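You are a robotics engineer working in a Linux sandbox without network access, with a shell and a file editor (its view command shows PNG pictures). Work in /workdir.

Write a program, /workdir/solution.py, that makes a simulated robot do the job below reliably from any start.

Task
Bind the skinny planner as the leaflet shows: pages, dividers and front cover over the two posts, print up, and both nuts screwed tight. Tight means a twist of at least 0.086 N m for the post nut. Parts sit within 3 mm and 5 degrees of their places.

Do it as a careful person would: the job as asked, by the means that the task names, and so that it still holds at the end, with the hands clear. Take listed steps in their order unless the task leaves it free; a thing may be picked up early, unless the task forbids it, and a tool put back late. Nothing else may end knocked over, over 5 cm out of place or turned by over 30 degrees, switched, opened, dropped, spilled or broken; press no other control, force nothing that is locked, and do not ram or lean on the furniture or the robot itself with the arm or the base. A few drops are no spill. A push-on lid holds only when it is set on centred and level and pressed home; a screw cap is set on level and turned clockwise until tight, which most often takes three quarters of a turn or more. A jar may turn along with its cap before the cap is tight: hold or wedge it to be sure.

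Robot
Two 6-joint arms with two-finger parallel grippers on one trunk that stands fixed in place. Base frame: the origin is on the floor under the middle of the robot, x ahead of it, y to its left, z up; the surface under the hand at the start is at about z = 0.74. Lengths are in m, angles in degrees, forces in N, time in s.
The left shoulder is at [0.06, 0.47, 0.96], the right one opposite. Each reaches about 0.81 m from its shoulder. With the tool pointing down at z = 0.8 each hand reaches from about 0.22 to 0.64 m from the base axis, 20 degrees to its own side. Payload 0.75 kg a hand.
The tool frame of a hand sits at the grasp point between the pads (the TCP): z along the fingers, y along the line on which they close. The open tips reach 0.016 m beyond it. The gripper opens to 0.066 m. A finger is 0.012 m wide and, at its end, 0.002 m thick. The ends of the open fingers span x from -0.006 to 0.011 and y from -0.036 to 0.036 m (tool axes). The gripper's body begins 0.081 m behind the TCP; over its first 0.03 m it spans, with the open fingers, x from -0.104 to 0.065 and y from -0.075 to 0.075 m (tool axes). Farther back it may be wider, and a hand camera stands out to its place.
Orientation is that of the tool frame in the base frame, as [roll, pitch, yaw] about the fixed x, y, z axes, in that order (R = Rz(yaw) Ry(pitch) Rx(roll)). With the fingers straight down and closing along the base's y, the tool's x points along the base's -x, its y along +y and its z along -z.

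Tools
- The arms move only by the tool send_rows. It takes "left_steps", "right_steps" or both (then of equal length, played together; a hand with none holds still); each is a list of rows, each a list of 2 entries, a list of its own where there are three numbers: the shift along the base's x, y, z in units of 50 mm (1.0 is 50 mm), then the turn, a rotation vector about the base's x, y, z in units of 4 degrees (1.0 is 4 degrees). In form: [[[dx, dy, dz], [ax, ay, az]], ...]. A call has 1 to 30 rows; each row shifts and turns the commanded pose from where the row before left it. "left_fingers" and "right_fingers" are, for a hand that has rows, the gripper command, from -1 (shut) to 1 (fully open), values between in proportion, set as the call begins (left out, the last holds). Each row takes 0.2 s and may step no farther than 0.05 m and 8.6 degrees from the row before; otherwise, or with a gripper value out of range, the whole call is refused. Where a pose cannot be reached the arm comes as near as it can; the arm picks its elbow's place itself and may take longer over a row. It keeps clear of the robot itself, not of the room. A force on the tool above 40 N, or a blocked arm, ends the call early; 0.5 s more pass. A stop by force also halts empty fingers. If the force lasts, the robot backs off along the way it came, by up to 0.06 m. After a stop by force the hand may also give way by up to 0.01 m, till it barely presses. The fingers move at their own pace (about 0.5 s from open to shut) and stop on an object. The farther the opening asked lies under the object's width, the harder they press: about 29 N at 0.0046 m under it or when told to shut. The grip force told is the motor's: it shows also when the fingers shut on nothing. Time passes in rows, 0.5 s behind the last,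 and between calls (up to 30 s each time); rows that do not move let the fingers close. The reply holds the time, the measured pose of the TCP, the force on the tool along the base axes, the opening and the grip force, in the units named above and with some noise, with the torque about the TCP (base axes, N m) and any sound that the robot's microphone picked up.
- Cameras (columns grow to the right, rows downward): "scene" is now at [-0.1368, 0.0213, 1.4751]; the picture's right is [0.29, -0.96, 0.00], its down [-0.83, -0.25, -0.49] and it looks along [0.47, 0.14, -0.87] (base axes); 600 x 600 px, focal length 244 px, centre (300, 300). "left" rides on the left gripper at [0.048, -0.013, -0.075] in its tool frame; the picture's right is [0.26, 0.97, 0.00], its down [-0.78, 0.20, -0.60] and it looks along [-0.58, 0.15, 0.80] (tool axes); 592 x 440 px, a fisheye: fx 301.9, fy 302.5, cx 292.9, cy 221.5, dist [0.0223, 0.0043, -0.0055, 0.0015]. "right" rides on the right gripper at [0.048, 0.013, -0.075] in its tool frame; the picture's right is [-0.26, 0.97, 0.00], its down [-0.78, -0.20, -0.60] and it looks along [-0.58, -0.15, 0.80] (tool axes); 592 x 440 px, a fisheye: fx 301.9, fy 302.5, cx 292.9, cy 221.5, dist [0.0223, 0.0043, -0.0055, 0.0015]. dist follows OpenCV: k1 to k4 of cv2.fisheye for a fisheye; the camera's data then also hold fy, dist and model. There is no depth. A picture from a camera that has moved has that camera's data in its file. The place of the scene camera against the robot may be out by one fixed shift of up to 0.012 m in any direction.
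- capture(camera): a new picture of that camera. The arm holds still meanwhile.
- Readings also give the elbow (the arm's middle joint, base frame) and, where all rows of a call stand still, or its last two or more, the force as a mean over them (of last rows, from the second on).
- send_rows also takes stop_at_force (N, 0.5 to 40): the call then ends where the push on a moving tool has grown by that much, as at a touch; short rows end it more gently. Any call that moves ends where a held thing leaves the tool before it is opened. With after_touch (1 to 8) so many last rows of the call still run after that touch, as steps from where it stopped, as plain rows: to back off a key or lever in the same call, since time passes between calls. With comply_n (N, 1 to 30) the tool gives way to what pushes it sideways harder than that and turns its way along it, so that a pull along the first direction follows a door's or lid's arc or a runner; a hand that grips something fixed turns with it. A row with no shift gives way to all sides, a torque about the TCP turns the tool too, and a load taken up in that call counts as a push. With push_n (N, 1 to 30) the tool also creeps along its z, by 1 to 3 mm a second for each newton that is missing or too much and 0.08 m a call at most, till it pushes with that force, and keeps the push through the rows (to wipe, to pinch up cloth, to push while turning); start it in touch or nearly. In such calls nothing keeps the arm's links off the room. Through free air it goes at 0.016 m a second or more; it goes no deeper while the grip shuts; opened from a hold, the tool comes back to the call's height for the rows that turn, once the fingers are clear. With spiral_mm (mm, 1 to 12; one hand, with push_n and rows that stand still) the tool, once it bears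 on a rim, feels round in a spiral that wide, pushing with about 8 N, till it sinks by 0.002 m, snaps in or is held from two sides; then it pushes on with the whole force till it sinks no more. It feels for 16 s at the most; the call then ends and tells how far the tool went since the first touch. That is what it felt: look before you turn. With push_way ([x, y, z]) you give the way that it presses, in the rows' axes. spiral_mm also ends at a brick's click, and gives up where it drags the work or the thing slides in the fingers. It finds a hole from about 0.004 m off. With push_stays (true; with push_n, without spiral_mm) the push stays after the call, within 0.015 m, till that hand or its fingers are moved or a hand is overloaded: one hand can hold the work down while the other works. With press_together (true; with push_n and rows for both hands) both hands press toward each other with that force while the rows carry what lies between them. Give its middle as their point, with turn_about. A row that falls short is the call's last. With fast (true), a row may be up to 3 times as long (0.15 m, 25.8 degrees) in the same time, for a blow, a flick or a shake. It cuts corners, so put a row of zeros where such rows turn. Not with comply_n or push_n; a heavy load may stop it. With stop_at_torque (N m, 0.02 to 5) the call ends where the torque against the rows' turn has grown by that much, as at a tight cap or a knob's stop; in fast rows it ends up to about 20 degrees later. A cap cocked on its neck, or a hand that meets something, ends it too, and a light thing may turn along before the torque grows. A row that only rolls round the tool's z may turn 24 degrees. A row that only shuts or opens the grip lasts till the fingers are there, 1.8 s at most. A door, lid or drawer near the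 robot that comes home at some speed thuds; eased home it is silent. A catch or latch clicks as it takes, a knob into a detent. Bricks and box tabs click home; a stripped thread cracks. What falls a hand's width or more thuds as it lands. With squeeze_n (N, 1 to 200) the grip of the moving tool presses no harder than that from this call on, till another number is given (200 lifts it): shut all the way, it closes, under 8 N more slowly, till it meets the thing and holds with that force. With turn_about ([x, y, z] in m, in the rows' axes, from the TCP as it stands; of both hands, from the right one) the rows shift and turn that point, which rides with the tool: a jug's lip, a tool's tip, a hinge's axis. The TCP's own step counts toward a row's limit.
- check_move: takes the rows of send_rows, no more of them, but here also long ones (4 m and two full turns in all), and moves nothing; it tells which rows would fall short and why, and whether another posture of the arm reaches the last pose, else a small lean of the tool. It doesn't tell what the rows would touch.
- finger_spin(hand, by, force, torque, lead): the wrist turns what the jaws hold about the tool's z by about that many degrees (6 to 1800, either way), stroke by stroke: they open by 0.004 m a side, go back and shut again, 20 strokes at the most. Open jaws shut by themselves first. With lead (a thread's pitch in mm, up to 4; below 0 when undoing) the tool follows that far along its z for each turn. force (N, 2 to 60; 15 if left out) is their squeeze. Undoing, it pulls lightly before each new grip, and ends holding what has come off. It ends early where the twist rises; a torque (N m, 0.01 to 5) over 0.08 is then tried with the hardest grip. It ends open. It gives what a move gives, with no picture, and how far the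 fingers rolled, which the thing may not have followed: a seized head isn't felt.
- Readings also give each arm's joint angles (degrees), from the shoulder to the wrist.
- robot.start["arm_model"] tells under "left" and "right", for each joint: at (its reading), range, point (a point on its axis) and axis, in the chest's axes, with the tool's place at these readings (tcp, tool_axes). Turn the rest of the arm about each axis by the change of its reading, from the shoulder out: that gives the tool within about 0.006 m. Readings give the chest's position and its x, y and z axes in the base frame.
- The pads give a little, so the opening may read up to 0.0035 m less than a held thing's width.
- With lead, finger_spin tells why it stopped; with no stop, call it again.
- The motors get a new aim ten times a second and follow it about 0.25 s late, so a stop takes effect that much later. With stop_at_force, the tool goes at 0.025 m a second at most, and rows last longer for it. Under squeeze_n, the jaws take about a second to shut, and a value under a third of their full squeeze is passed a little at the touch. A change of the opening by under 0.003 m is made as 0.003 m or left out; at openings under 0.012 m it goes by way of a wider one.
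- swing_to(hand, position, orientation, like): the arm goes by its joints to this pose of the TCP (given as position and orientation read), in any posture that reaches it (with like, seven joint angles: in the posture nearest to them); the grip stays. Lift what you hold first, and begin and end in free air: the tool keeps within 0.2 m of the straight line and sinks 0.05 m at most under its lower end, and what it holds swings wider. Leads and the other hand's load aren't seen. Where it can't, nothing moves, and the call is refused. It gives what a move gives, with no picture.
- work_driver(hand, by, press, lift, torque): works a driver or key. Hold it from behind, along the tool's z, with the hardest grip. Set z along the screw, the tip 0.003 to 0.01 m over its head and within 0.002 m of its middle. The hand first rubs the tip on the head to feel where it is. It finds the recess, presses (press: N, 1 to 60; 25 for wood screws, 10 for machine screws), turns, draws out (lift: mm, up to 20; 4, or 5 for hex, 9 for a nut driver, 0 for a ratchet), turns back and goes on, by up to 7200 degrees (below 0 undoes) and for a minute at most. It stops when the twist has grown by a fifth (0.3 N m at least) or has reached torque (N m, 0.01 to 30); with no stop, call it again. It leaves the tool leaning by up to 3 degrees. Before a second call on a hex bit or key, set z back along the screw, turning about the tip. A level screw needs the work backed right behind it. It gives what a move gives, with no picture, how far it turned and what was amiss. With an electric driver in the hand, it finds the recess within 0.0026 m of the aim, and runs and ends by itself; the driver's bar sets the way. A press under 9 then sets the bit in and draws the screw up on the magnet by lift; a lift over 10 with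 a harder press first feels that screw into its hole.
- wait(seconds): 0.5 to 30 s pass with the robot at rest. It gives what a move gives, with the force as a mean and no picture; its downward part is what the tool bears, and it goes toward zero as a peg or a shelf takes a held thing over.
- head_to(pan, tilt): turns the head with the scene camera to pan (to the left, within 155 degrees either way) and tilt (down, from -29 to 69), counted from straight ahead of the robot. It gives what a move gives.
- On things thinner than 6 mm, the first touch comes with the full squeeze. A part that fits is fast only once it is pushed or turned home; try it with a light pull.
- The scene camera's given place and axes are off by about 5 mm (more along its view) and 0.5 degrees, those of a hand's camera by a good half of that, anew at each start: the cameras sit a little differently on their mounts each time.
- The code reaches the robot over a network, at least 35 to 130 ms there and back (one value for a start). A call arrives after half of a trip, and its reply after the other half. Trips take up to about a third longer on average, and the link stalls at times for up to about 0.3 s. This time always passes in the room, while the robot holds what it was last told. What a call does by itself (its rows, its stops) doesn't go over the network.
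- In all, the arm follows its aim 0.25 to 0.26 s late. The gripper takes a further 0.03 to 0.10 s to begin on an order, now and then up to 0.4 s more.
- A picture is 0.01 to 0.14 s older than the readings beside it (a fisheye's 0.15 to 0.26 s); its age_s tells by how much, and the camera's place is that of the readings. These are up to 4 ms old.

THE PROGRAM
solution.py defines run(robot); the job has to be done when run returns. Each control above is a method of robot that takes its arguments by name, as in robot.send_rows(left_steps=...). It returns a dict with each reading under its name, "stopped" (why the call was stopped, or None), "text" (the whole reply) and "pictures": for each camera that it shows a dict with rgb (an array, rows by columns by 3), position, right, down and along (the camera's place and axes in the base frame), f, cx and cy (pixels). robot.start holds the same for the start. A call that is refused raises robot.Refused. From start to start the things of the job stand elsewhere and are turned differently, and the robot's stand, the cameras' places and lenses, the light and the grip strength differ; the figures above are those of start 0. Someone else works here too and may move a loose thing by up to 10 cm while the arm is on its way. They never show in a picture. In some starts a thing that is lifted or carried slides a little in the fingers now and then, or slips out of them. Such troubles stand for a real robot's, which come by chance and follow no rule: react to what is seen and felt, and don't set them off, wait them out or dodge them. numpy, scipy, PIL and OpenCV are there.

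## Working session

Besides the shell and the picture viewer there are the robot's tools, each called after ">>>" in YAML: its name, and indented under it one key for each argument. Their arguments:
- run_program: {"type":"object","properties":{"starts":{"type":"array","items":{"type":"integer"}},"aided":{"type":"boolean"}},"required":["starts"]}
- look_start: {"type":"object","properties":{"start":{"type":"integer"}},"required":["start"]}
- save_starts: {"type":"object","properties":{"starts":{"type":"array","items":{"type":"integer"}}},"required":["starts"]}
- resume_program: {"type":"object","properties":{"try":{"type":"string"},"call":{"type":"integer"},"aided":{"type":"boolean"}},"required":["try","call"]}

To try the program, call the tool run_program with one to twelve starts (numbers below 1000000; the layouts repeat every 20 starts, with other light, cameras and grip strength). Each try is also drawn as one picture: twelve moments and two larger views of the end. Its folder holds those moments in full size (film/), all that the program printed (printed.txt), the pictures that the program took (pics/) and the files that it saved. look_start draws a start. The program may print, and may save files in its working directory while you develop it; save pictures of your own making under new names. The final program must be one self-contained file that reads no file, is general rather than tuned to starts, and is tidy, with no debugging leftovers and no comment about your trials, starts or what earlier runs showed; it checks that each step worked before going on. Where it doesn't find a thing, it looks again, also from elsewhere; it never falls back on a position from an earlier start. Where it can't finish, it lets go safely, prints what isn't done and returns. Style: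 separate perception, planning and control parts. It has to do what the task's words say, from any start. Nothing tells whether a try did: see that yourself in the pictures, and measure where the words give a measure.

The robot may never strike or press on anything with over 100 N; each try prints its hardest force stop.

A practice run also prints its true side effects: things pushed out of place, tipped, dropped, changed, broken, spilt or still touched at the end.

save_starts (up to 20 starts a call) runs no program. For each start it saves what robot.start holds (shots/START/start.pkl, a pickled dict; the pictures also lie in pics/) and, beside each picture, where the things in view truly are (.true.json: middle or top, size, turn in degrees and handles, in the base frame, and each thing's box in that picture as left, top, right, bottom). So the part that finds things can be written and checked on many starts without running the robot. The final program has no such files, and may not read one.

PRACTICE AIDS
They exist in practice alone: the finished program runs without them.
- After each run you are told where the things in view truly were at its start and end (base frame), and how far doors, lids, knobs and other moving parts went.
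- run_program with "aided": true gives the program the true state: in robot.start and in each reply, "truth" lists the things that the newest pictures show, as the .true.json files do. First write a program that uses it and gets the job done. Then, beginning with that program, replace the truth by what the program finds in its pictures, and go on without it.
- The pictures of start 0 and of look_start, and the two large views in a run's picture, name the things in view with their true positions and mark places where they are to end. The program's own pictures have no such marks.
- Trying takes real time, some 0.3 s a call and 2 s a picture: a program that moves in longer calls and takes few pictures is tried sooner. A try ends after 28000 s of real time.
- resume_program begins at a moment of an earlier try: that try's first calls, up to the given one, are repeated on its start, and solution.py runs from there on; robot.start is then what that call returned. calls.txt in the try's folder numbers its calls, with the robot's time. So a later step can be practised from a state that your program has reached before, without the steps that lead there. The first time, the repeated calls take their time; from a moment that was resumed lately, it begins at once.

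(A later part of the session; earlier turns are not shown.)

```bash
cd /workdir && cat src/a_head.py src/g_plan.py src/h_arm.py
```

```text
"""Binds the skinny planner: six sheets over the two posts of the back cover, then two nuts.

Lengths are in metres and angles in radians unless a name or comment says otherwise.
A pose is a 4 x 4 matrix. A sheet's frame lies in the middle of its printed face, with x
towards its heading, y towards its holes and z out of the print.
"""
from dataclasses import dataclass, field
from functools import cached_property
from itertools import product

import cv2
import numpy as np
from scipy.optimize import linprog
from scipy.spatial.transform import Rotation

MM = 1e-3
DEG = np.pi / 180


# ======================================================================================
# Geometry
# ======================================================================================

def pose(rotation=np.eye(3), position=(0, 0, 0)):
    matrix = np.eye(4)
    matrix[:3, :3] = rotation
    matrix[:3, 3] = position
    return matrix


def turn(vector):
    return Rotation.from_rotvec(vector).as_matrix()


def shift(x=0.0, y=0.0, z=0.0):
    return pose(position=(x, y, z))


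def flat_pose(x, y, z, yaw):
    return pose(turn([0, 0, yaw]), (x, y, z))


def tipped(about_x=0.0, about_y=0.0):
    return pose(turn([about_x, about_y, 0]))


ENDS = (np.eye(4), flat_pose(0, 0, 0, np.pi))


def at_height(matrix, z):
    return shift(z=z - matrix[2, 3]) @ matrix


def inverse(matrix):
    return pose(matrix[:3, :3].T, -matrix[:3, :3].T @ matrix[:3, 3])


def carry(matrix, points):
    return np.asarray(points) @ matrix[:3, :3].T + matrix[:3, 3]


def nudge(vector):
    """The pose for a small shift and turn, given as six numbers."""
    return pose(turn(vector[3:6]), vector[:3])


def as_vector(matrix):
    return np.r_[matrix[:3, 3], Rotation.from_matrix(matrix[:3, :3]).as_rotvec()]


def difference(to, start):
    """Shift and turn from one pose to another, in the axes that both are given in."""
    return as_vector(pose(to[:3, :3] @ start[:3, :3].T, to[:3, 3] - start[:3, 3]))


def nearest_rotation(matrix):
    u, _, vt = np.linalg.svd(matrix)
    return u @ vt


def yaw_of(matrix):
    return np.arctan2(matrix[1, 0], matrix[0, 0])


def tilt_of(matrix):
    return np.arccos(np.clip(matrix[2, 2], -1, 1))


def levelled(matrix, z=None):
    return flat_pose(matrix[0, 3], matrix[1, 3], matrix[2, 3] if z is None else z, yaw_of(matrix))


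def is_near(one, other, distance, angle=np.pi):
    step = difference(one, other)
    return np.linalg.norm(step[:3]) < distance and np.linalg.norm(step[3:]) <= angle


def apart(one, other):
    """The distance between two poses as seen from above."""
    return np.linalg.norm((one - other)[:2, 3])


def wrapped(angle):
    return (angle + np.pi) % (2 * np.pi) - np.pi


def unit(vectors):
    return vectors / np.maximum(np.linalg.norm(vectors, axis=-1, keepdims=True), 1e-12)


def jacobian(function, at, steps):
    value = function(at)
    columns = [(function(at + step) - value) / size for step, size in zip(np.diag(steps), steps)]
    return value, np.array(columns).T


# ======================================================================================
# Planning: what lies where, and the ways to move it
# ======================================================================================

class Bench:
    """What is known to be on the table: loose parts, trays, and the planner, by its top sheet's pose."""

    def __init__(self):
        self.places = {part: [] for part in [*LEAFLET_ORDER, NUT]}
        self.trays = []
        self.planner = None
        self.bound = [BACK_COVER]

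    @property
    def top(self):
        return self.bound[-1]

    @property
    def stack_z(self):
        return TABLE_Z + sum(part.thickness for part in self.bound)

    def usual_height(self, part):
        if part is self.top:
            return self.stack_z
        return (TRAY_FLOOR_Z if part is NUT else RAIL_Z) + part.thickness

    def bind(self, part, place):
        self.bound.append(part)
        self.places[part] = []
        self.planner = levelled(place, self.stack_z)

    def note_tray(self, tray):
        self.trays = [other for other in self.trays if apart(other, tray) > 0.2] + [tray]

    def posts(self):
        return [at_height(self.planner @ shift(*post), POST_TOP_Z) for post in POSTS]

    def is_on_sheet(self, points):
        """Whether any of the points lies over a loose sheet."""
        return any((np.abs(carry(inverse(sheet), points)[:, :2]) < [70 * MM, 32 * MM]).all(1).any()
                   for part in LEAFLET_ORDER for sheet in self.places[part])

    def solids(self):
        """Everything on the table as boxes: the pose of the top face, its length and its width."""
        for tray, (x, y, length, width, z) in product(self.trays, TRAY_BOXES):
            yield at_height(tray @ shift(x * MM, y * MM), z), length * MM, width * MM
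        for part, places in self.places.items():
            for place in places:
                yield place, part.length, part.width
        yield self.planner, self.top.length, self.top.width
        for post in self.posts():
            yield post, 2 * HOLE_RADIUS, 2 * HOLE_RADIUS

    def ground(self, points, margin=0.0):
        """The height of the highest thing within `margin` of each point."""
        heights = np.full(len(points), TABLE_Z)
        for face, length, width in self.solids():
            tops = face[2, 3] - (points[:, :2] - face[:2, 3]) @ face[:2, 2] / face[2, 2]
            local = (np.c_[points[:, :2], tops] - face[:3, 3]) @ face[:3, :2]
            inside = (np.abs(local) < np.array([length, width]) / 2 + margin).all(1)
            heights[inside] = np.maximum(heights, tops)[inside]
        return heights

    def headroom(self, tool, part):
        """How far the fingertips stay above the ground while they close on a part or leave it."""
        tips = [carry(tool, finger_ends(opening)) for opening in np.linspace(part.width, opening_for(part), 3)]
        return (np.tile(tips[0][:, 2], 3) - self.ground(np.vstack(tips), 3 * MM)).min()

    def bears(self, tool, opening):
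        """Whether the ground would stop the fingertips before the tool got there."""
        tips = carry(tool, finger_ends(opening))
        return (tips[:, 2] < self.ground(tips)).any()

    def landing(self, part, place):
        """A level pose on the highest thing under the part."""
        points = NUT.underside(place) if part is NUT else carry(place, part.footprint)
        return levelled(place, self.ground(points).max() + part.thickness)

    def resting_pose(self, part, place):
        """How the part would lie if it were put down there; None where it wouldn't lie still and clear."""
        place = levelled(place)
        points = NUT.underside(place) if part is NUT else carry(place, part.footprint)
        for others, clearance in ((self.places[NUT], 25 * MM), ([self.planner], 80 * MM)):
            if any(np.linalg.norm(points[:, :2] - other[:2, 3], axis=1).min() < clearance for other in others):
                return None
        if self.is_on_sheet(points[np.linalg.norm(points[:, :2] - place[:2, 3], axis=1) < 30 * MM]):
            return None
        heights = self.ground(points)
        if part is NUT:
            is_flat = self.ground(points, 8 * MM).max() - heights.min() < 1 * MM
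            return at_height(place, heights.max() + NUT.thickness) if is_flat else None
        terms = np.c_[np.ones(len(points)), part.footprint[:, :2]]
        planes = np.array([linprog([1, x * MM, y * MM], -terms, -heights, bounds=(None, None)).x
                           for x, y in ((8, 0), (-8, 8), (-8, -8))])
        z, slope_x, slope_y = planes.mean(0)
        if np.ptp(terms @ planes.T, axis=1).max() > 1.5 * MM or np.hypot(slope_x, slope_y) > 0.22:
            return None
        return at_height(place, z) @ tipped(slope_y, -slope_x) @ shift(z=part.thickness)

    def relay_spots(self, part):
        """Places at the trays' near corners where a part can wait for its next grip."""
        if part is NUT:
            spots = [shift(x * MM, y * MM) for x, y in product((-80, -110), (-185, -100, -70, 70, 100, 185))]
        else:
            along = [shift(-72 * MM, y * MM) for y in (-86, -74, 74, 86)]
            across = [flat_pose(-90 * MM, y * MM, 0, np.pi / 2) for y in (-114, -100, 100, 114)]
            spots = [spot @ end for spot, end in product(TRAY_SLOTS + along + across, ENDS)]
        spots = [self.resting_pose(part, tray @ spot) for tray, spot in product(self.trays, spots)]
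        return [spot for spot in spots if spot is not None]

    def turning_point(self, place):
        """The point nearest to a place at which the planner can be turned without meeting anything."""
        point = np.minimum(place[:3, 3], [FARTHEST_SLIDE_X - 70 * MM, np.inf, np.inf])
        for tray in self.trays:
            x, y, z = carry(inverse(tray), point)
            point = carry(tray, [x, np.sign(y) * max(abs(y), TRAY_SIDE + 90 * MM), z])
        return point


TRAVEL_Z = 0.816
NEAREST_FINGER_X, NEAREST_POST_X, FARTHEST_SLIDE_X = 0.212, 0.28, 0.49
WEDGE_GAP, WEDGE_ANGLE = 5 * MM, 8 * DEG
LEANS = np.arange(-30, 31, 7.5) * DEG
RELAY_COST = 2.5


def lifted(tool):
    """The pose above, at which the hand and its load pass over everything."""
    return at_height(tool, max(tool[2, 3], TRAVEL_Z + 40 * MM * np.sin(tilt_of(tool @ DOWN))))


def opening_for(part):
    return min(part.width + 20 * MM, FULL_OPENING)


def full_depth(part):
    """How far the fingertips should reach below a part's top."""
    return (8 if part in (NUT, LEAFLET_ORDER[-1]) else 10) * MM


def grip_at(part, hold, depth):
    """The tool's pose in the part's frame."""
    middle = part.thickness / 2
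    return shift(z=-middle) @ hold @ shift(z=TIP_DEPTH + middle - depth) @ DOWN


def free_depth(bench, part, place, hold):
    """The depth of grip that the ground round the part leaves room for."""
    headroom = bench.headroom(place @ grip_at(part, hold, full_depth(part)), part)
    return full_depth(part) + min(0, headroom - 0.5 * MM)


def holds(part, leans):
    """The ways to hold a part, each with its cost: upright and by the middle is best."""
    slides, ends = ([0], [np.eye(4)]) if part is NUT else ((0, -20, 20, -36, 36), ENDS)
    return [(abs(lean) / (10 * DEG) + abs(slide) / 10, shift(slide * MM) @ end @ tipped(0, lean))
            for lean, slide, end in product(leans, slides, ends)]


def stances(part, place):
    """The poses that a part at this place may be taken to have: a nut is round."""
    if part is not NUT:
        return [place]
    return [flat_pose(*place[:3, 3], yaw) for yaw in np.arange(0, 360, 30) * DEG]


def strain(model, tool):
    """How awkward a low pose of the tool and the pose above it are; infinite if they won't do."""
    too_near = carry(tool, finger_ends(FULL_OPENING))[:, 0].min() < NEAREST_FINGER_X
    leans_out = carry(tool, HAND_BODY)[:, 0].max() > tool[0, 3] + 135 * MM
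    low = None if too_near or leans_out else model.reach(tool)
    high = None if low is None else model.reach(lifted(tool))
    if high is None or abs(high[5] - low[5]) > np.pi:
        return np.inf
    leeway = min(model.leeway(low), model.leeway(high)) / DEG
    return max(0, 10 / leeway - 1) + 0.1 * abs(low[5]) if leeway > 2 else np.inf


@dataclass
class Leg:
    """One arm's way of taking a part from one place to another."""
    cost: float
    arm: object
    hold: np.ndarray
    start: np.ndarray
    end: np.ndarray
    is_last: bool = False


def plan_legs(bench, arm, part, place, ends, leans, enough):
    """The cheapest few ways for an arm to take the part from its place to one of the ends."""
    legs = []
    for cost, hold in sorted(holds(part, leans), key=lambda option: option[0]):
        if len(legs) >= enough and cost > legs[enough - 1].cost:
            break
        grip = grip_at(part, hold, full_depth(part))
        starts = [(strain(arm.model, start @ grip), start) for start in stances(part, place)]
        starts = [(effort, start) for effort, start in starts if effort < np.inf]
        if not starts:
            continue
        end_effort, end = min(((strain(arm.model, end @ grip), end) for end in ends), key=lambda pair: pair[0])
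        for effort, start in starts if end_effort < np.inf else []:
            depth = free_depth(bench, part, start, hold)
            if depth > 0:
                shallowness = (full_depth(part) - depth) / (2 * MM)
                legs.append(Leg(cost + effort + end_effort + shallowness, arm, hold, start, end))
        legs.sort(key=lambda leg: leg.cost)
    return legs[:enough]


def plan_route(bench, builder, arms, part, place, goal):
    """Yields first legs of the part's way to its goal, best first: straight there or by a relay."""
    def last_legs(start, enough):
        return plan_legs(bench, builder, part, start, [goal], [0] if part is NUT else LEANS, enough)

    legs = last_legs(place, 4)
    for leg in legs:
        leg.is_last = True
    yield from (leg for leg in legs if leg.cost < RELAY_COST)
    legs = [leg for leg in legs if leg.cost >= RELAY_COST]
    for spot in bench.relay_spots(part):
        for onward, arm in product(last_legs(spot, 1), arms):
            for leg in plan_legs(bench, arm, part, place, stances(part, spot), LEANS, 3 if part is NUT else 1):
                leg.cost += RELAY_COST + onward.cost
                legs.append(leg)
    yield from sorted(legs, key=lambda leg: leg.cost)


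def nut_goal(model, post):
    """The nut's pose on top of a post, turned so that the wrist has a whole stroke before it."""
    for yaw in (0, np.pi):
        place = flat_pose(*post[:2, 3], POST_TOP_Z + NUT.thickness, yaw)
        angles = model.reach(place @ DOWN)
        if angles is not None:
            return place @ flat_pose(0, 0, 0, 133 * DEG - angles[5])
    return place


@dataclass
class Slide:
    """A way of sliding the planner over the table: the tool's pose in its frame, and its poses."""
    cost: float
    grip: np.ndarray
    way: list


def wedges(bench, model, post, trays):
    """Poses in which the planner can't turn along with this post's nut, each with its cost.

    The corner that is farthest from the post then swings against the side of a tray.
    """
    found = []
    from_corner = flat_pose(0, 0, 0, -WEDGE_ANGLE) @ shift(-bench.top.length / 2, bench.top.width / 2) @ ENDS[post]
    for tray, side, along in product(trays, ENDS, np.arange(-80, 81, 20) * MM):
        wall = at_height(tray @ side @ shift(along, TRAY_SIDE + WEDGE_GAP), bench.stack_z)
        place = wall @ from_corner
        end = at_height(place @ shift(*POSTS[post]), POST_TOP_Z)
        faces_planner = (inverse(wall) @ bench.planner)[1, 3] > -20 * MM
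        if faces_planner and end[0, 3] > NEAREST_POST_X and bench.top.underside(place)[:, 0].max() < FARTHEST_SLIDE_X:
            found.append((abs(along) / (40 * MM) + 2 * strain(model, nut_goal(model, end) @ DOWN), place))
    return found


def plan_slides(bench, model, goals):
    """The ways to slide the planner to one of the goals, given with their costs; best first."""
    slides, start = [], bench.planner
    for (cost, goal), end in product(goals, ENDS):
        grip, point = grip_at(bench.top, end, 12 * MM), bench.turning_point(goal)
        way = [start, pose(start[:3, :3], point), pose(goal[:3, :3], point), goal]
        cost += np.mean([strain(model, place @ grip) for place in way]) + apart(start, goal) / 0.15
        if cost < np.inf:
            rolls = np.abs(np.diff([model.reach(place @ grip)[5] for place in way]))
            if rolls.max() < np.pi:
                slides.append(Slide(cost + 0.4 * rolls.sum(), grip, way))
    return sorted(slides, key=lambda slide: slide.cost)
# ======================================================================================
# Control: one arm
# ======================================================================================

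class Setback(Exception):
    """A step didn't work out as planned."""


def take_picture(robot, camera, gains=1.0):
    return Picture(robot.capture(camera=camera)["pictures"][camera], gains)


class Arm:
    """Moves one hand to true poses and takes pictures with its camera.

    A joint trails its aim by its friction, so each aim leads the wanted angle by that much.
    """
    FRICTION = np.array([0.3, 0.8, 0.55, 0.3, 0.35, 0.45]) * DEG
    RUN_UP = np.array([1.5, 1.5, 1.5, 1.5, -1.5, 1.5]) * DEG
    STIFFNESS = np.array([200.0, 200, 200, 40, 40, 40])
    SHOULDER, WRIST = np.eye(6)[[1, 5]]

    def __init__(self, robot, hand):
        self.robot, self.hand = robot, hand
        start = robot.start
        chest = pose(nearest_rotation(np.array(start["chest axes"]).T), start["chest position"])
        self.chain = Chain(start["arm_model"][hand], chest)
        self.read(start)
        self.aim = solve_angles(self.chain.forward, pose(DOWN[:3, :3], start[hand + "_position"]), self.angles)[0]
        self.grip(FULL_OPENING)
        self.bias = self.aim - self.angles
        picture = take_picture(robot, hand)
        self.gains = white_balance(picture)
        self.told_mount = inverse(self.chain.forward(self.angles)[0]) @ picture.pose
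        self.model = ArmModel(self.chain, self.told_mount)
        self.mounts = []

    @property
    def tool(self):
        return self.model.tool(self.angles)

    def read(self, reply):
        reading = pose(Rotation.from_euler("xyz", reply[self.hand + "_orientation"], degrees=True).as_matrix(),
                       reply[self.hand + "_position"])
        joints = np.radians(reply[self.hand + "_joint angles"])[self.chain.real]
        self.angles = solve_angles(self.chain.forward, reading, joints)[0]
        self.opening = reply[self.hand + "_grip_width"]
        self.reply = reply

    def holds(self, part):
        return abs(self.opening - part.width + 1 * MM) < 3 * MM

    def look(self, learn_mount=False):
        """A picture taken at rest, with the camera's true pose and the fingers masked."""
        for _ in range(4):
            picture = take_picture(self.robot, self.hand, self.gains)
            reading = picture.pose @ inverse(self.told_mount)
            at_rest = is_near(reading, self.chain.forward(self.angles)[0], 0.35 * MM)
            self.angles = solve_angles(self.chain.forward, reading, self.angles)[0]
            if at_rest:
                break
        mount = fit_mount(picture, reading, self.opening) if learn_mount else None
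        if mount is not None:
            self.mounts.append(mount[:3, 3])
            self.model.mount = pose(self.told_mount[:3, :3], np.median(self.mounts, 0))
        picture.pose = self.model.camera(self.angles)
        hide_fingers(picture, self.model.camera_in_tool(), self.opening)
        return picture

    def rows(self, aims):
        poses = [self.chain.forward(aim)[0] for aim in [self.aim, *aims]]
        steps = [difference(to, start) for start, to in zip(poses, poses[1:])]
        rows = [[(step[:3] / (50 * MM)).tolist(), (step[3:] / (4 * DEG)).tolist()] for step in steps]
        return {self.hand + "_steps": rows}

    def short_steps(self, aims):
        """The aims, with more between them where a row would go too far. A mere roll may go farther."""
        steps = []
        for start, to in zip([self.aim, *aims], aims):
            step = difference(self.chain.forward(to)[0], self.chain.forward(start)[0])
            most = 23 * DEG if np.allclose(to[:5], start[:5], 0, 1e-7) else 7.5 * DEG
            count = 1 + int(max(np.linalg.norm(step[:3]) / (45 * MM), np.linalg.norm(step[3:]) / most))
            steps += list(np.linspace(start, to, count + 1)[1:])
        return steps

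    def send(self, aims, **options):
        """Plays the joint aims, one to a row; tells whether they ran to their end."""
        aims = self.short_steps(aims)
        for first in range(0, len(aims), 30):
            batch = aims[first:first + 30]
            self.read(self.robot.send_rows(**self.rows(batch), **options))
            self.aim = batch[-1]
            if self.reply["stopped"] or "commanded pose is now" in self.reply["text"]:
                self.aim, self.bias = self.angles.copy(), np.zeros(6)
                return False
        return True

    def follow(self, path, rest=0, trust=1.0):
        """Takes the joints along a path. `trust` is how far the aim is then corrected by the readings."""
        lead = np.clip(self.aim - self.bias - self.angles, -self.FRICTION, self.FRICTION)
        aims = []
        for start, to in zip([self.angles, *path], path):
            lead = np.clip(lead + 4 * (to - start), -self.FRICTION, self.FRICTION)
            aims.append(to + lead + self.bias)
        if not self.send(aims + aims[-1:] * rest):
            raise Setback(f"the {self.hand} arm fell short ({self.reply['stopped'] or 'out of reach'})")
        self.bias = self.bias + trust * (path[-1] - self.angles)

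    def angles_for(self, goal):
        angles = self.model.reach(goal)
        if angles is None:
            raise Setback(f"the {self.hand} arm can't reach {np.round(goal[:3, 3], 3)}")
        return angles

    def move(self, *goals, pace=30 * MM, rest=0, trust=1.0):
        """Goes in straight lines through the goals, by at most `pace` a row."""
        path = [self.angles]
        for goal in goals:
            path += straight_path(self.model, path[-1], self.angles_for(goal), pace)
        self.follow(path[1:], rest, trust)

    def accepts(self, *goals):
        """Whether the robot would let the hand go through the goals."""
        path = [self.angles]
        for goal in goals:
            line = straight_path(self.model, path[-1], self.angles_for(goal), 50 * MM)
            path += line[::-(len(line) // (30 // len(goals)) + 1)][::-1]
        reply = self.robot.check_move(**self.rows([angles + self.bias for angles in path[1:]]))
        return "every row is in reach" in reply["text"]

    def rise(self, rest=0):
        """Goes straight up to the height for travelling."""
        if lifted(self.tool)[2, 3] > self.tool[2, 3] + 8 * MM:
            above = solve_angles(self.model.forward, lifted(self.tool), self.angles)[0]
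            self.follow(straight_path(self.model, self.angles, above, 10 * MM), rest)

    def travel(self, tool):
        """Goes to the pose above the given one and comes to rest there."""
        self.rise()
        self.move(lifted(tool), rest=3)

    def run_up(self, angles, trust):
        """Comes to the angles from above with all joints moving, which lands them most alike."""
        shares = (1, 1, 0.5, 0.25, 0.12, 0.05, 0)
        self.follow([angles - share * self.RUN_UP for share in shares], 3, trust)

    def settle(self, angles, is_there):
        for trust in [0.6] + [0.4] * 11:
            self.run_up(angles, trust)
            if is_there():
                return

    def set_on(self, goal, points):
        """Brings points of the load (in the tool frame) to where the goal has them, and 5 mm deeper.

        The last stretch is made by the shoulder alone, so that no other joint can slip.
        """
        angles = self.angles_for(goal)
        upward = self.SHOULDER / self.model.forward(angles)[1][2, 1]

        def height():
            return (self.tool - goal)[2, 3]

        def is_there():
            arrival = self.model.tool(self.angles - height() * upward)
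            misses = np.linalg.norm((carry(arrival, points) - carry(goal, points))[:, :2], axis=1)
            return misses.max() < 0.5 * MM and height() > 0.7 * MM

        self.move(shift(z=20 * MM) @ goal)
        self.run_up(angles + 7 * MM * upward, 1.0)
        self.settle(angles + 3 * MM * upward, is_there)
        way = (height() + 5 * MM) * upward
        self.follow([self.angles - share * way for share in np.linspace(0.2, 1, 5)], 2, 0.0)

    def pressing(self, force):
        """What to add to the aim so that the soft joints press the tool down with a force."""
        return -force * self.chain.forward(self.angles)[1][2] / self.STIFFNESS

    def fingers(self, opening):
        return {self.hand + "_fingers": float(np.clip(2 * opening / FULL_OPENING - 1, -1, 1))}

    def grip(self, opening, **options):
        self.send([self.aim] * 3, **self.fingers(opening), **options)
```

```bash
cd /workdir && cat src/i_find.py src/e_sight.py src/f_model.py
```

```text
# ======================================================================================
# Control: finding things with both arms
# ======================================================================================

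class Crew:
    """The two arms, of which one works while the other is parked, and what they have seen."""
    OVERVIEW_Z = 1.02
    SWEEP = [shift(x, y) for x, y in product((0.34, 0.46), (0.25, 0.0, 0.5, -0.25, 0.7))]
    CALIBRATION_VIEWS = [(0, 0, 0.84, 0), (0.02, 0.03, 0.816, 70), (0.02, -0.03, 0.816, -70), (0.03, 0, 0.816, 0)]

    def __init__(self, robot):
        self.robot = robot
        self.arms = [Arm(robot, hand) for hand in ("left", "right")]
        self.scene_gains = white_balance(Picture(robot.start["pictures"]["scene"]))
        self.at_work = list(self.arms)
        self.arm = None
        self.bench = Bench()
        self.lost_at = {}

    def park(self, but=None):
        for arm in [arm for arm in self.at_work if arm is not but]:
            arm.travel(flat_pose(0.27, 0.85 * arm.chain.shoulder[1, 3], 0.97, 0) @ DOWN)
            self.at_work.remove(arm)

    def use(self, arm):
        self.park(but=arm)
        self.arm, self.at_work = arm, [arm]
        return arm

    def look_from(self, view, arm=None):
        """A picture with the tool at a pose, by the nearer arm if none is given; None if it's out of reach."""
        arm = arm or min(self.arms, key=lambda arm: apart(view, arm.chain.shoulder))
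        if strain(arm.model, view) == np.inf or not self.use(arm).accepts(lifted(arm.tool), view):
            return None
        arm.travel(view)
        return arm.look(learn_mount=not arm.model.landmarks)

    def overview(self, centre):
        return self.look_from(flat_pose(max(centre[0, 3] - 0.085, 0.26), centre[1, 3], self.OVERVIEW_Z, 0) @ DOWN)

    def spot(self, picture, part, area):
        """Places where a picture from afar seems to show the part, other than those known."""
        bench = self.bench
        if part is not NUT:
            return spot_sheets(picture, part, bench.usual_height(part), area, PLAUSIBLE, part is not bench.top)
        return [place for place in spot_nuts(picture, bench.usual_height(NUT), area)
                if all(apart(place, other) > 20 * MM for other in bench.places[NUT] + bench.posts())]

    def survey(self, centre):
        """Notes the sheets that lie round a place, their tray and the nut in it."""
        picture, bench, area = self.overview(centre), self.bench, area_round(centre, 0.24)
        if picture is None:
            return
        for part in LEAFLET_ORDER:
            if not bench.places[part] and part not in bench.bound:
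                bench.places[part] = spot_sheets(picture, part, bench.usual_height(part), area, SURE)[:1]
        sheets = [place for part in LEAFLET_ORDER for place in bench.places[part] if apart(place, centre) < 0.2]
        tray = spot_tray(picture, [sheet @ inverse(slot) for sheet, slot in product([centre, *sheets], TRAY_SLOTS)])
        if tray is not None:
            bench.note_tray(tray)
            bench.places[NUT] += [place for place in self.spot(picture, NUT, area)
                                  if bench.ground(place[None, :3, 3], 3 * MM)[0] == TRAY_FLOOR_Z][:1]

    def sight_tray(self, arm, guess):
        """Measures a tray from above the side that faces the planner; gives the best pose known."""
        side = np.sign((inverse(guess) @ self.bench.planner)[1, 3])
        guesses = [guess @ flat_pose(x * MM, y * MM, 0, 0) for x, y in product((0, -20, 20), repeat=2)]
        for x, y, yaw in ((0, 0.13, 75), (-0.05, 0.15, 55), (0, 0.19, 90)):
            view = at_height(guess @ flat_pose(x, side * y, 0, -side * yaw * DEG), self.OVERVIEW_Z - 0.03)
            picture = self.look_from(view @ DOWN, arm)
            tray = None if picture is None else spot_tray(picture, guesses)
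            if tray is not None:
                self.bench.note_tray(tray)
                return tray
        return guess

    def learn_from(self, picture, fit, z):
        """Lets the arm learn from a sheet that lies level at a known height; gives the sheet's pose."""
        arm = self.arm
        if not arm.model.landmarks or tilt_of(fit.place) > 1.5 * DEG or abs(fit.place[2, 3] - z) > 3 * MM:
            return fit.place
        landmark = Landmark(levelled(fit.place, z), z)
        arm.model.learn(landmark, arm.angles, fit)
        picture.pose = arm.model.camera(arm.angles)
        return landmark.place

    def measure(self, picture, part, guess):
        """The pose of a part near the guess in a close picture; or None."""
        bench = self.bench
        if part is not NUT:
            fit = sight_sheet(picture, part, guess)
            return None if fit is None else self.learn_from(picture, fit, bench.usual_height(part))
        for place in sight_nuts(picture, guess, 0.11):
            if all(apart(place, post) > 10 * MM for post in bench.posts()):
                z = bench.ground(place[None, :3, 3])[0] + NUT.thickness
                return seen_at_height(picture, place, z) if abs(z - place[2, 3]) < 5 * MM else place
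        return None

    def inspect(self, part, guess):
        picture = self.look_from(flat_pose(max(guess[0, 3] + 0.01, 0.25), guess[1, 3], 0.84, 0) @ DOWN)
        return None if picture is None else self.measure(picture, part, guess)

    def look_round(self, part, centre):
        """Yields the places of a part that an overview hints at and a close look bears out."""
        picture = self.overview(centre)
        for guess in [] if picture is None else self.spot(picture, part, area_round(centre, 0.2))[:2]:
            place = self.inspect(part, guess)
            if place is not None:
                yield place

    def hunt(self, part):
        """Yields the places of a part that may be anywhere, beginning with the head camera's hints."""
        self.park()
        scene = take_picture(self.robot, "scene", self.scene_gains)
        for centre in self.spot(scene, part, WORK_AREA)[:2] + self.SWEEP:
            yield from self.look_round(part, centre)

    def whereabouts(self, part):
        """Yields places of a loose part: near where it was lost, where it was seen, then anywhere."""
        if part in self.lost_at:
            yield from self.look_round(part, self.lost_at.pop(part))
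        known = self.bench.places[part]
        while known:
            place = known.pop(0)
            yield place
            yield from self.look_round(part, place)
        yield from self.hunt(part)

    def find(self, part):
        for place in self.hunt(part):
            return levelled(place, self.bench.usual_height(part))
        raise Setback(f"the {part.name} can't be found")

    def calibrate(self, part):
        """Finds a sheet and learns the errors of the arm next to it from several views; gives its pose."""
        place = self.find(part)
        arm, landmark = self.arm, Landmark(place, place[2, 3])
        for x, y, z, yaw in self.CALIBRATION_VIEWS:
            view = at_height(shift(x, y) @ flat_pose(*landmark.place[:3, 3], yaw * DEG), z) @ DOWN
            if strain(arm.model, view) < np.inf and arm.accepts(view):
                arm.travel(view)
                fit = sight_sheet(arm.look(learn_mount=True), part, landmark.place)
                if fit is not None:
                    arm.model.learn(landmark, arm.angles, fit)
        if len(landmark.sightings) < 2 or arm.model.worst_miss(landmark) > 1.5 * MM:
            arm.model.forget(landmark)
            raise Setback(f"the views of the {part.name} don't agree")
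        return landmark.place
WORK_AREA = (0.12, 0.62, -0.45, 0.85)
FARTHEST_X = 0.56
SHEET_SPREAD = [5 * MM] * 3 + [2 * DEG] * 3
SHEET_REACHES = (12, 8, 5, 3, 2, 2)
SURE, PLAUSIBLE = 0.8, 0.55


def area_round(place, reach):
    x, y = place[:2, 3]
    return x - reach, x + reach, y - reach, y + reach


def seen_at_height(picture, place, z):
    """The pose slid along its line of sight to the height z."""
    sight = (place - picture.pose)[:3, 3]
    return shift(*sight * (z - place[2, 3]) / sight[2]) @ place


def white_balance(picture):
    """The gains for red, green and blue that give the table its own hue in a view from afar."""
    image, shown = top_view(picture, TABLE_Z, WORK_AREA, 5 * MM)
    colours, table = image[shown], np.array(TABLE_COLOUR, float)
    for width in (0.5, 0.3, 0.15, 0.1, 0.1):
        distances = np.linalg.norm((contrast_features(colours) - contrast_features(table)) * [0.4, 1, 1], axis=1)
        table = np.average(colours, 0, np.exp(-0.5 * (distances / width) ** 2) + 1e-9)
    gains = TABLE_COLOUR / table
    return np.clip(gains / gains.mean(), 0.75, 1.3)


def has_colour(picture, part, place):
    """Whether both halves of a plain sheet are nearer its colour than another sheet's or the table's."""
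    if part.colour == BLACK:
        return True
    rivals = [sheet.colour for sheet in LEAFLET_ORDER if sheet is not part]
    palette = contrast_features([part.colour, TABLE_COLOUR, *rivals])
    for y in (-17 * MM, 17 * MM):
        pixels = picture.pixels_of(carry(place, [[(x, y, 0) for x in np.linspace(-50, 50, 21) * MM]]))
        colours = picture.sample(pixels)[picture.shows(pixels)]
        if len(colours) > 3:
            distances = np.linalg.norm((palette - contrast_features(np.median(colours, 0))) * [0.3, 1, 1], axis=1)
            if distances[0] > 1.3 * distances.min():
                return False
    return True


def both_ends(*places):
    return [place @ end for place, end in product(places, ENDS)]


def sheet_candidates(picture, part, z, area, pitch, count):
    """Likely level poses of a sheet, best first; each may be turned end for end."""
    yaws = np.arange(0, 360 if part.colour == BLACK else 180, 10) * DEG
    places = search(picture, part, z, area, pitch, yaws, 12)
    return [place for place in places if has_colour(picture, part, place)][:count]


def fit_leaning(picture, part, place, reaches):
    """Fits a sheet that looks as if it lay about there, but may lean and lie higher or lower."""
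    leans = [tipped(x * DEG, y * DEG) for x, y in product((-34, -17, 0, 17, 34), (-12, 0, 12))]
    starts = [seen_at_height(picture, place, z) @ lean for lean, z in product(leans, (0.746, 0.758, 0.770, 0.782))]
    for survivors in (6, 1):
        fits = [fit_edges(picture, part.edges, start, [6 * MM] * 3 + [8 * DEG] * 3, reaches) for start in starts]
        fits = sorted(fits, key=lambda fit: -fit.support)[:survivors]
        starts = both_ends(*[fit.place @ shift(x * MM) for fit in fits for x in (-8, 0, 8)])
    return fits[0]


def spot_sheets(picture, part, z, area, enough, may_lean=False):
    """Where a picture taken from afar shows the sheet, likeliest first."""
    spread, reaches = [8 * MM, 8 * MM, 5 * MM, 1 * DEG, 1 * DEG, 5 * DEG], (5, 3, 2, 2)
    candidates = sheet_candidates(picture, part, z, area, 3 * MM, 4)
    fits = [best_fit(picture, part.edges, both_ends(place), spread, reaches) for place in candidates]
    if may_lean and all(fit.support < SURE for fit in fits):
        fits += [fit_leaning(picture, part, place, reaches) for place in candidates[:2]]
    places = []
    for fit in sorted(fits, key=lambda fit: -fit.support):
        place = levelled(seen_at_height(picture, fit.place, z))
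        if fit.support > enough and place[0, 3] < FARTHEST_X and all(apart(place, p) > 20 * MM for p in places):
            places.append(place)
    return places


def sight_sheet(picture, part, guess):
    """Measures a sheet that lies near the guess in a close picture, level or leaning; or None."""
    def measured(place):
        return best_fit(picture, part.edges, both_ends(place), SHEET_SPREAD, SHEET_REACHES)

    def attempts():
        yield measured(guess)
        candidates = sheet_candidates(picture, part, guess[2, 3], area_round(guess, 0.17), 2.5 * MM, 3)
        yield from map(measured, candidates)
        yield from (fit_leaning(picture, part, place, SHEET_REACHES) for place in candidates[:2])

    fits = []
    for fit in attempts():
        if fit.support > PLAUSIBLE and has_colour(picture, part, fit.place):
            fits.append(fit)
            if fit.support > SURE:
                break
    return measured(max(fits, key=lambda fit: fit.support).place) if fits else None


def sight_level_sheet(picture, part, guess):
    """Measures a sheet that is known to lie level and at the height of the guess; or None."""
    spread = [5 * MM, 5 * MM, 0.7 * MM, 0.4 * DEG, 0.4 * DEG, 3 * DEG]
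    fit = fit_edges(picture, part.edges, guess, spread, SHEET_REACHES)
    return fit if fit.support > PLAUSIBLE else None


def sight_held(picture, part, guess):
    """Measures a part in the fingers, where it may have slid since it was at the guess; or None."""
    if part is NUT:
        slides = [shift(z=z * MM) for z in (-2, -4, -6)]
        spread, reaches, enough = [1 * MM, 1 * MM, 0.5 * MM, 1e-3, 1e-3, 1e-4], (6, 4, 3, 2, 2), 0.3
    else:
        slides = [shift(x * MM, 0, z * MM) @ tipped(0, lean * DEG)
                  for x in (-7, 0, 7) for z in (0, -6) for lean in (-7, 0, 7)]
        spread, reaches, enough = [3 * MM] * 3 + [3 * DEG] * 3, SHEET_REACHES, PLAUSIBLE
    fit = fit_edges(picture, part.edges, guess, spread, reaches)
    if fit.support < SURE:
        slid = best_fit(picture, part.edges, [guess @ slide for slide in slides], spread, reaches)
        fit = slid if slid.support > fit.support + 0.05 else fit
    return fit if fit.support > enough else None


def sight_posts(picture, top, posts):
    """Measures posts that stand in the holes of the top sheet; the fit is level with their ends."""
    eye = carry(inverse(top), picture.pose[:3, 3])
    edges = np.vstack([post_edges(post, eye) for post in posts])
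    starts = [top @ shift(x * MM, y * MM) for x, y in ((0, 0), (0.6, 0), (-0.6, 0), (0, 0.6), (0, -0.6))]
    spread = [1 * MM, 1 * MM, 0.05 * MM, 1e-4, 1e-4, 1 * DEG if len(posts) > 1 else 1e-4]
    return best_fit(picture, edges, starts, spread, (3, 2, 2))


def nut_candidates(picture, z, area, pitch, count, sides):
    """Level poses of spots that are yellower than what lies round them, best first.

    Of twelve sides, the given number with the least contrast count.
    """
    image, shown = top_view(picture, z, area, pitch)
    image = np.maximum(image, 0) + 10
    brass = np.log(image[..., 0] / image[..., 2])
    x, y = np.meshgrid(*[np.arange(-int(15 * MM / pitch), int(15 * MM / pitch) + 1) * pitch / MM] * 2)
    radius, sector = np.hypot(x, y), np.floor(np.arctan2(y, x) / (30 * DEG)) % 12
    contrasts = []
    for k in range(12):
        ring, outside = ((sector == k) & (low < radius) & (radius < high) for low, high in ((2.5, 6.5), (10, 15)))
        contrasts.append(under(brass, (ring / ring.sum() - outside / outside.sum()).astype(np.float32)))
    scores = np.sort(contrasts, 0)[:sides].mean(0) * cv2.erode(shown.astype(np.uint8), (radius < 5).astype(np.uint8))
    return [flat_pose(x, y, z, 0) for row, column, x, y in peaks(scores, area, pitch, 15 * MM, count)
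            if scores[row, column] > 0.25]


def spot_nuts(picture, z, area):
    """Where a picture taken from afar shows nuts, likeliest first."""
    return [place for place in nut_candidates(picture, z, area, 1.2 * MM, 6, 2) if place[0, 3] < FARTHEST_X]


def sight_nuts(picture, guess, reach):
    """Measures the upright nuts within `reach` of the guess in a close picture, nearest first."""
    edges, z = np.vstack([NUT.edges, NUT_BORE]), guess[2, 3]
    fits = [best_fit(picture, edges, [seen_at_height(picture, place, z + rise * MM) for rise in (0, -7, 7)],
                     [3 * MM] * 3 + [1e-3, 1e-3, 1e-4], (6, 4, 3, 2, 2))
            for place in nut_candidates(picture, z, area_round(guess, reach + 15 * MM), 0.6 * MM, 5, 6)]
    places = [flat_pose(*fit.place[:3, 3], yaw_of(guess)) for fit in fits if fit.support > PLAUSIBLE]
    return sorted(places, key=lambda place: apart(place, guess))


def sight_nut_on_post(picture, seat):
    """The pose of a nut on the post that goes through `seat`, at the height where it's seen; or None."""
    for place in sight_nuts(picture, seat, 5 * MM):
        places = [seen_at_height(picture, place, seat[2, 3] + rise) for rise in np.arange(-2, 10, 0.25) * MM]
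        place = min(places, key=lambda place: apart(place, seat))
        if apart(place, seat) < 2.5 * MM:
            return place
    return None


def spot_tray(picture, guesses):
    """The pose of a tray that lies near one of the guesses; or None."""
    spread = [5 * MM, 5 * MM, 1 * MM, 0.3 * DEG, 0.3 * DEG, 3 * DEG]
    fit = best_fit(picture, TRAY_EDGES, [at_height(guess, TRAY_RIM_Z) for guess in guesses], spread, (8, 5, 3, 2))
    return levelled(fit.place, TRAY_RIM_Z) if fit.support > PLAUSIBLE else None
# ======================================================================================
# Planning: the arm's geometry
# ======================================================================================

class Chain:
    """An arm's six joints as the robot reads them, in the base frame."""

    def __init__(self, model, chest):
        self.real = real = [k for k, (low, high) in enumerate(model["range"]) if high > low]
        self.rest = np.radians(model["at"])[real]
        self.limits = np.radians(model["range"])[real]
        self.axes = unit(np.array(model["axis"])[real]) @ chest[:3, :3].T
        self.points = carry(chest, np.array(model["point"])[real])
        self.tool = chest @ pose(nearest_rotation(np.array(model["tool_axes"]).T), model["tcp"])
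        shoulder, elbow, wrist = self.points[[1, 2, 4]]
        self.shoulder = shift(*shoulder)
        self.span = np.linalg.norm(elbow - shoulder) + np.linalg.norm(wrist - elbow)
        self.wrist = carry(inverse(self.tool), wrist)

    def forward(self, angles):
        """The tool's pose, and how it shifts and turns with each joint."""
        link, axes, points = np.eye(4), [], []
        for axis, point, rotation in zip(self.axes, self.points, turn(self.axes * (angles - self.rest)[:, None])):
            axes.append(link[:3, :3] @ axis)
            points.append(carry(link, point))
            link = link @ pose(rotation, point - rotation @ point)
        tool = link @ self.tool
        return tool, np.hstack([np.cross(axes, tool[:3, 3] - points), axes]).T


def solve_angles(forward, goal, near):
    """Joint angles close to `near` that bring the tool to the goal, and whether they do."""
    angles = np.array(near, float)
    for _ in range(30):
        tool, slope = forward(angles)
        miss = difference(goal, tool)
        if np.abs(miss).max() < 1e-6:
            break
        step = np.linalg.solve(slope.T @ slope + 1e-6 * np.eye(6), slope.T @ miss)
        angles += step * min(1, 0.3 / np.abs(step).max())
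    return angles, np.abs(miss).max() < 1e-4


@dataclass
class Landmark:
    """A level thing that stood still while it was seen, once or more, as (angles, fit)."""
    place: np.ndarray
    height: float
    sightings: list = field(default_factory=list)


class ArmModel:
    """Where a hand and its camera truly are, learnt from the landmarks that the camera sees.

    The unknowns are each joint's offset, how far it sags under its lever, and the camera's mount.
    """
    SPREAD = np.r_[np.array([0.3, 1.5, 1.5, 3, 3, 5]) * DEG, [1.5 * DEG] * 6, [1 * MM] * 3, [0.25 * DEG] * 3]
    POSTURE = np.array([32, 92, 0, 55]) * DEG
    SIGHTING_SPREAD = np.array([0.2 * MM, 0.2 * MM, 0.3 * MM, 0.3 * DEG, 0.2 * DEG, 0.1 * DEG])
    HEIGHT_SPREAD = 0.5 * MM

    def __init__(self, chain, mount):
        self.chain = chain
        self.mount = mount
        self.errors = np.zeros(len(self.SPREAD))
        self.landmarks = []

    def levers(self, angles):
        return self.chain.forward(angles)[1][2]

    def forward(self, angles):
        return self.chain.forward(angles + self.errors[:6] + self.errors[6:12] * self.levers(angles))

    def tool(self, angles):
        return self.forward(angles)[0]

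    def camera_in_tool(self):
        return self.mount @ nudge(self.errors[12:])

    def camera(self, angles):
        return self.tool(angles) @ self.camera_in_tool()

    def reach(self, goal):
        """The elbow-up joint angles for a true pose of the tool, or None."""
        chain = self.chain
        if np.linalg.norm(carry(goal, chain.wrist) - chain.shoulder[:3, 3]) > chain.span:
            return None
        bearings = [np.arctan2(*(place - chain.shoulder)[1::-1, 3]) for place in (goal, chain.tool)]
        seed = np.r_[chain.rest[0] + chain.axes[0, 2] * wrapped(bearings[0] - bearings[1]), self.POSTURE, 0]
        tool, slope = self.forward(seed)
        seed[5] = slope[5, 5] * wrapped(yaw_of(goal) - yaw_of(tool))
        angles, reached = solve_angles(self.forward, goal, seed)
        angles = wrapped(angles)
        return angles if reached and self.leeway(angles) > 0 else None

    def leeway(self, angles):
        """How far the tightest joint is from its stop, a straight elbow or a straight wrist."""
        low, high = self.chain.limits.T
        return min((angles - low).min(), (high - angles).min(), (angles[2] - 16 * DEG) / 2, angles[4] - 4 * DEG)

    def learn(self, landmark, angles, fit):
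        """Adds a sighting, then adjusts the arm's errors and the landmarks' places together."""
        if not landmark.sightings:
            self.landmarks.append(landmark)
        landmark.sightings.append((angles, fit))
        for _ in range(3):
            self.adjust()

    def forget(self, landmark):
        self.landmarks = [other for other in self.landmarks if other is not landmark]
        self.errors[:] = 0
        for _ in range(5):
            self.adjust()

    def worst_miss(self, landmark):
        misses = [self.sighting_miss(landmark.place, *sighting)[0] for sighting in landmark.sightings]
        return np.linalg.norm(np.array(misses)[:, :3], axis=1).max()

    def adjust(self):
        count = len(self.errors)
        size = count + 4 * len(self.landmarks)
        normal, pull = np.zeros((size, size)), np.zeros(size)
        normal[:count, :count] = np.diag(self.SPREAD ** -2.0)
        pull[:count] = -self.errors / self.SPREAD ** 2
        for first, landmark in zip(range(count, size, 4), self.landmarks):
            normal[first + 2, first + 2] += self.HEIGHT_SPREAD ** -2
            pull[first + 2] += (landmark.height - landmark.place[2, 3]) / self.HEIGHT_SPREAD ** 2
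            unknowns = np.r_[:count, first:first + 4]
            for angles, fit in landmark.sightings:
                miss, slope = self.sighting_miss(landmark.place, angles, fit)
                weight = np.linalg.inv(np.linalg.inv(fit.information + np.eye(6))
                                       + np.diag(self.SIGHTING_SPREAD ** 2))
                weight /= 1 + (miss @ weight @ miss) / 30 * (len(self.landmarks) > 1)
                normal[np.ix_(unknowns, unknowns)] += slope.T @ weight @ slope
                pull[unknowns] -= slope.T @ weight @ miss
        step = np.linalg.solve(normal, pull)
        self.errors += step[:count]
        for change, landmark in zip(step[count:].reshape(-1, 4), self.landmarks):
            landmark.place = flat_pose(*(np.r_[landmark.place[:3, 3], yaw_of(landmark.place)] + change))

    def sighting_miss(self, place, angles, fit):
        """How far a landmark lies from where it was seen, and how that changes with each unknown."""
        tool, joints = self.forward(angles)
        camera = tool @ self.camera_in_tool()
        back = place[:3, :3].T

        def felt_at_landmark(motions, centre):
            shifts = motions[:3] + np.cross(motions[3:].T, place[:3, 3] - centre).T
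            return np.vstack([back @ shifts, back @ motions[3:]])

        joints = felt_at_landmark(joints, tool[:3, 3])
        mount = felt_at_landmark(np.kron(np.eye(2), camera[:3, :3]), camera[:3, 3])
        own = felt_at_landmark(np.eye(6)[:, [0, 1, 2, 5]], place[:3, 3])
        slope = np.hstack([-joints, -joints * self.levers(angles), -mount, own])
        return as_vector(inverse(camera @ fit.in_camera) @ place), slope


def straight_path(model, start, end, pace):
    """Joint angles that take the tool along a straight line, by at most `pace` or 7 degrees a step."""
    ends = [model.tool(angles)[:3, 3] for angles in (start, end)]
    count = int(max(np.linalg.norm(ends[1] - ends[0]) / pace, np.abs(end - start).max() / (7 * DEG))) + 1
    while True:
        path = []
        for share in np.arange(1, count + 1) / count:
            between = start + share * (end - start)
            goal = pose(model.tool(between)[:3, :3], ends[0] + share * (ends[1] - ends[0]))
            angles, reached = solve_angles(model.forward, goal, between)
            path.append(angles if reached and model.leeway(angles) > 0 else between)
        tools = [model.tool(angles) for angles in [start, *path]]
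        if count > 90 or all(np.linalg.norm(difference(b, a)[3:]) < 6.5 * DEG for a, b in zip(tools, tools[1:])):
            return path
        count += 1 + count // 5
```

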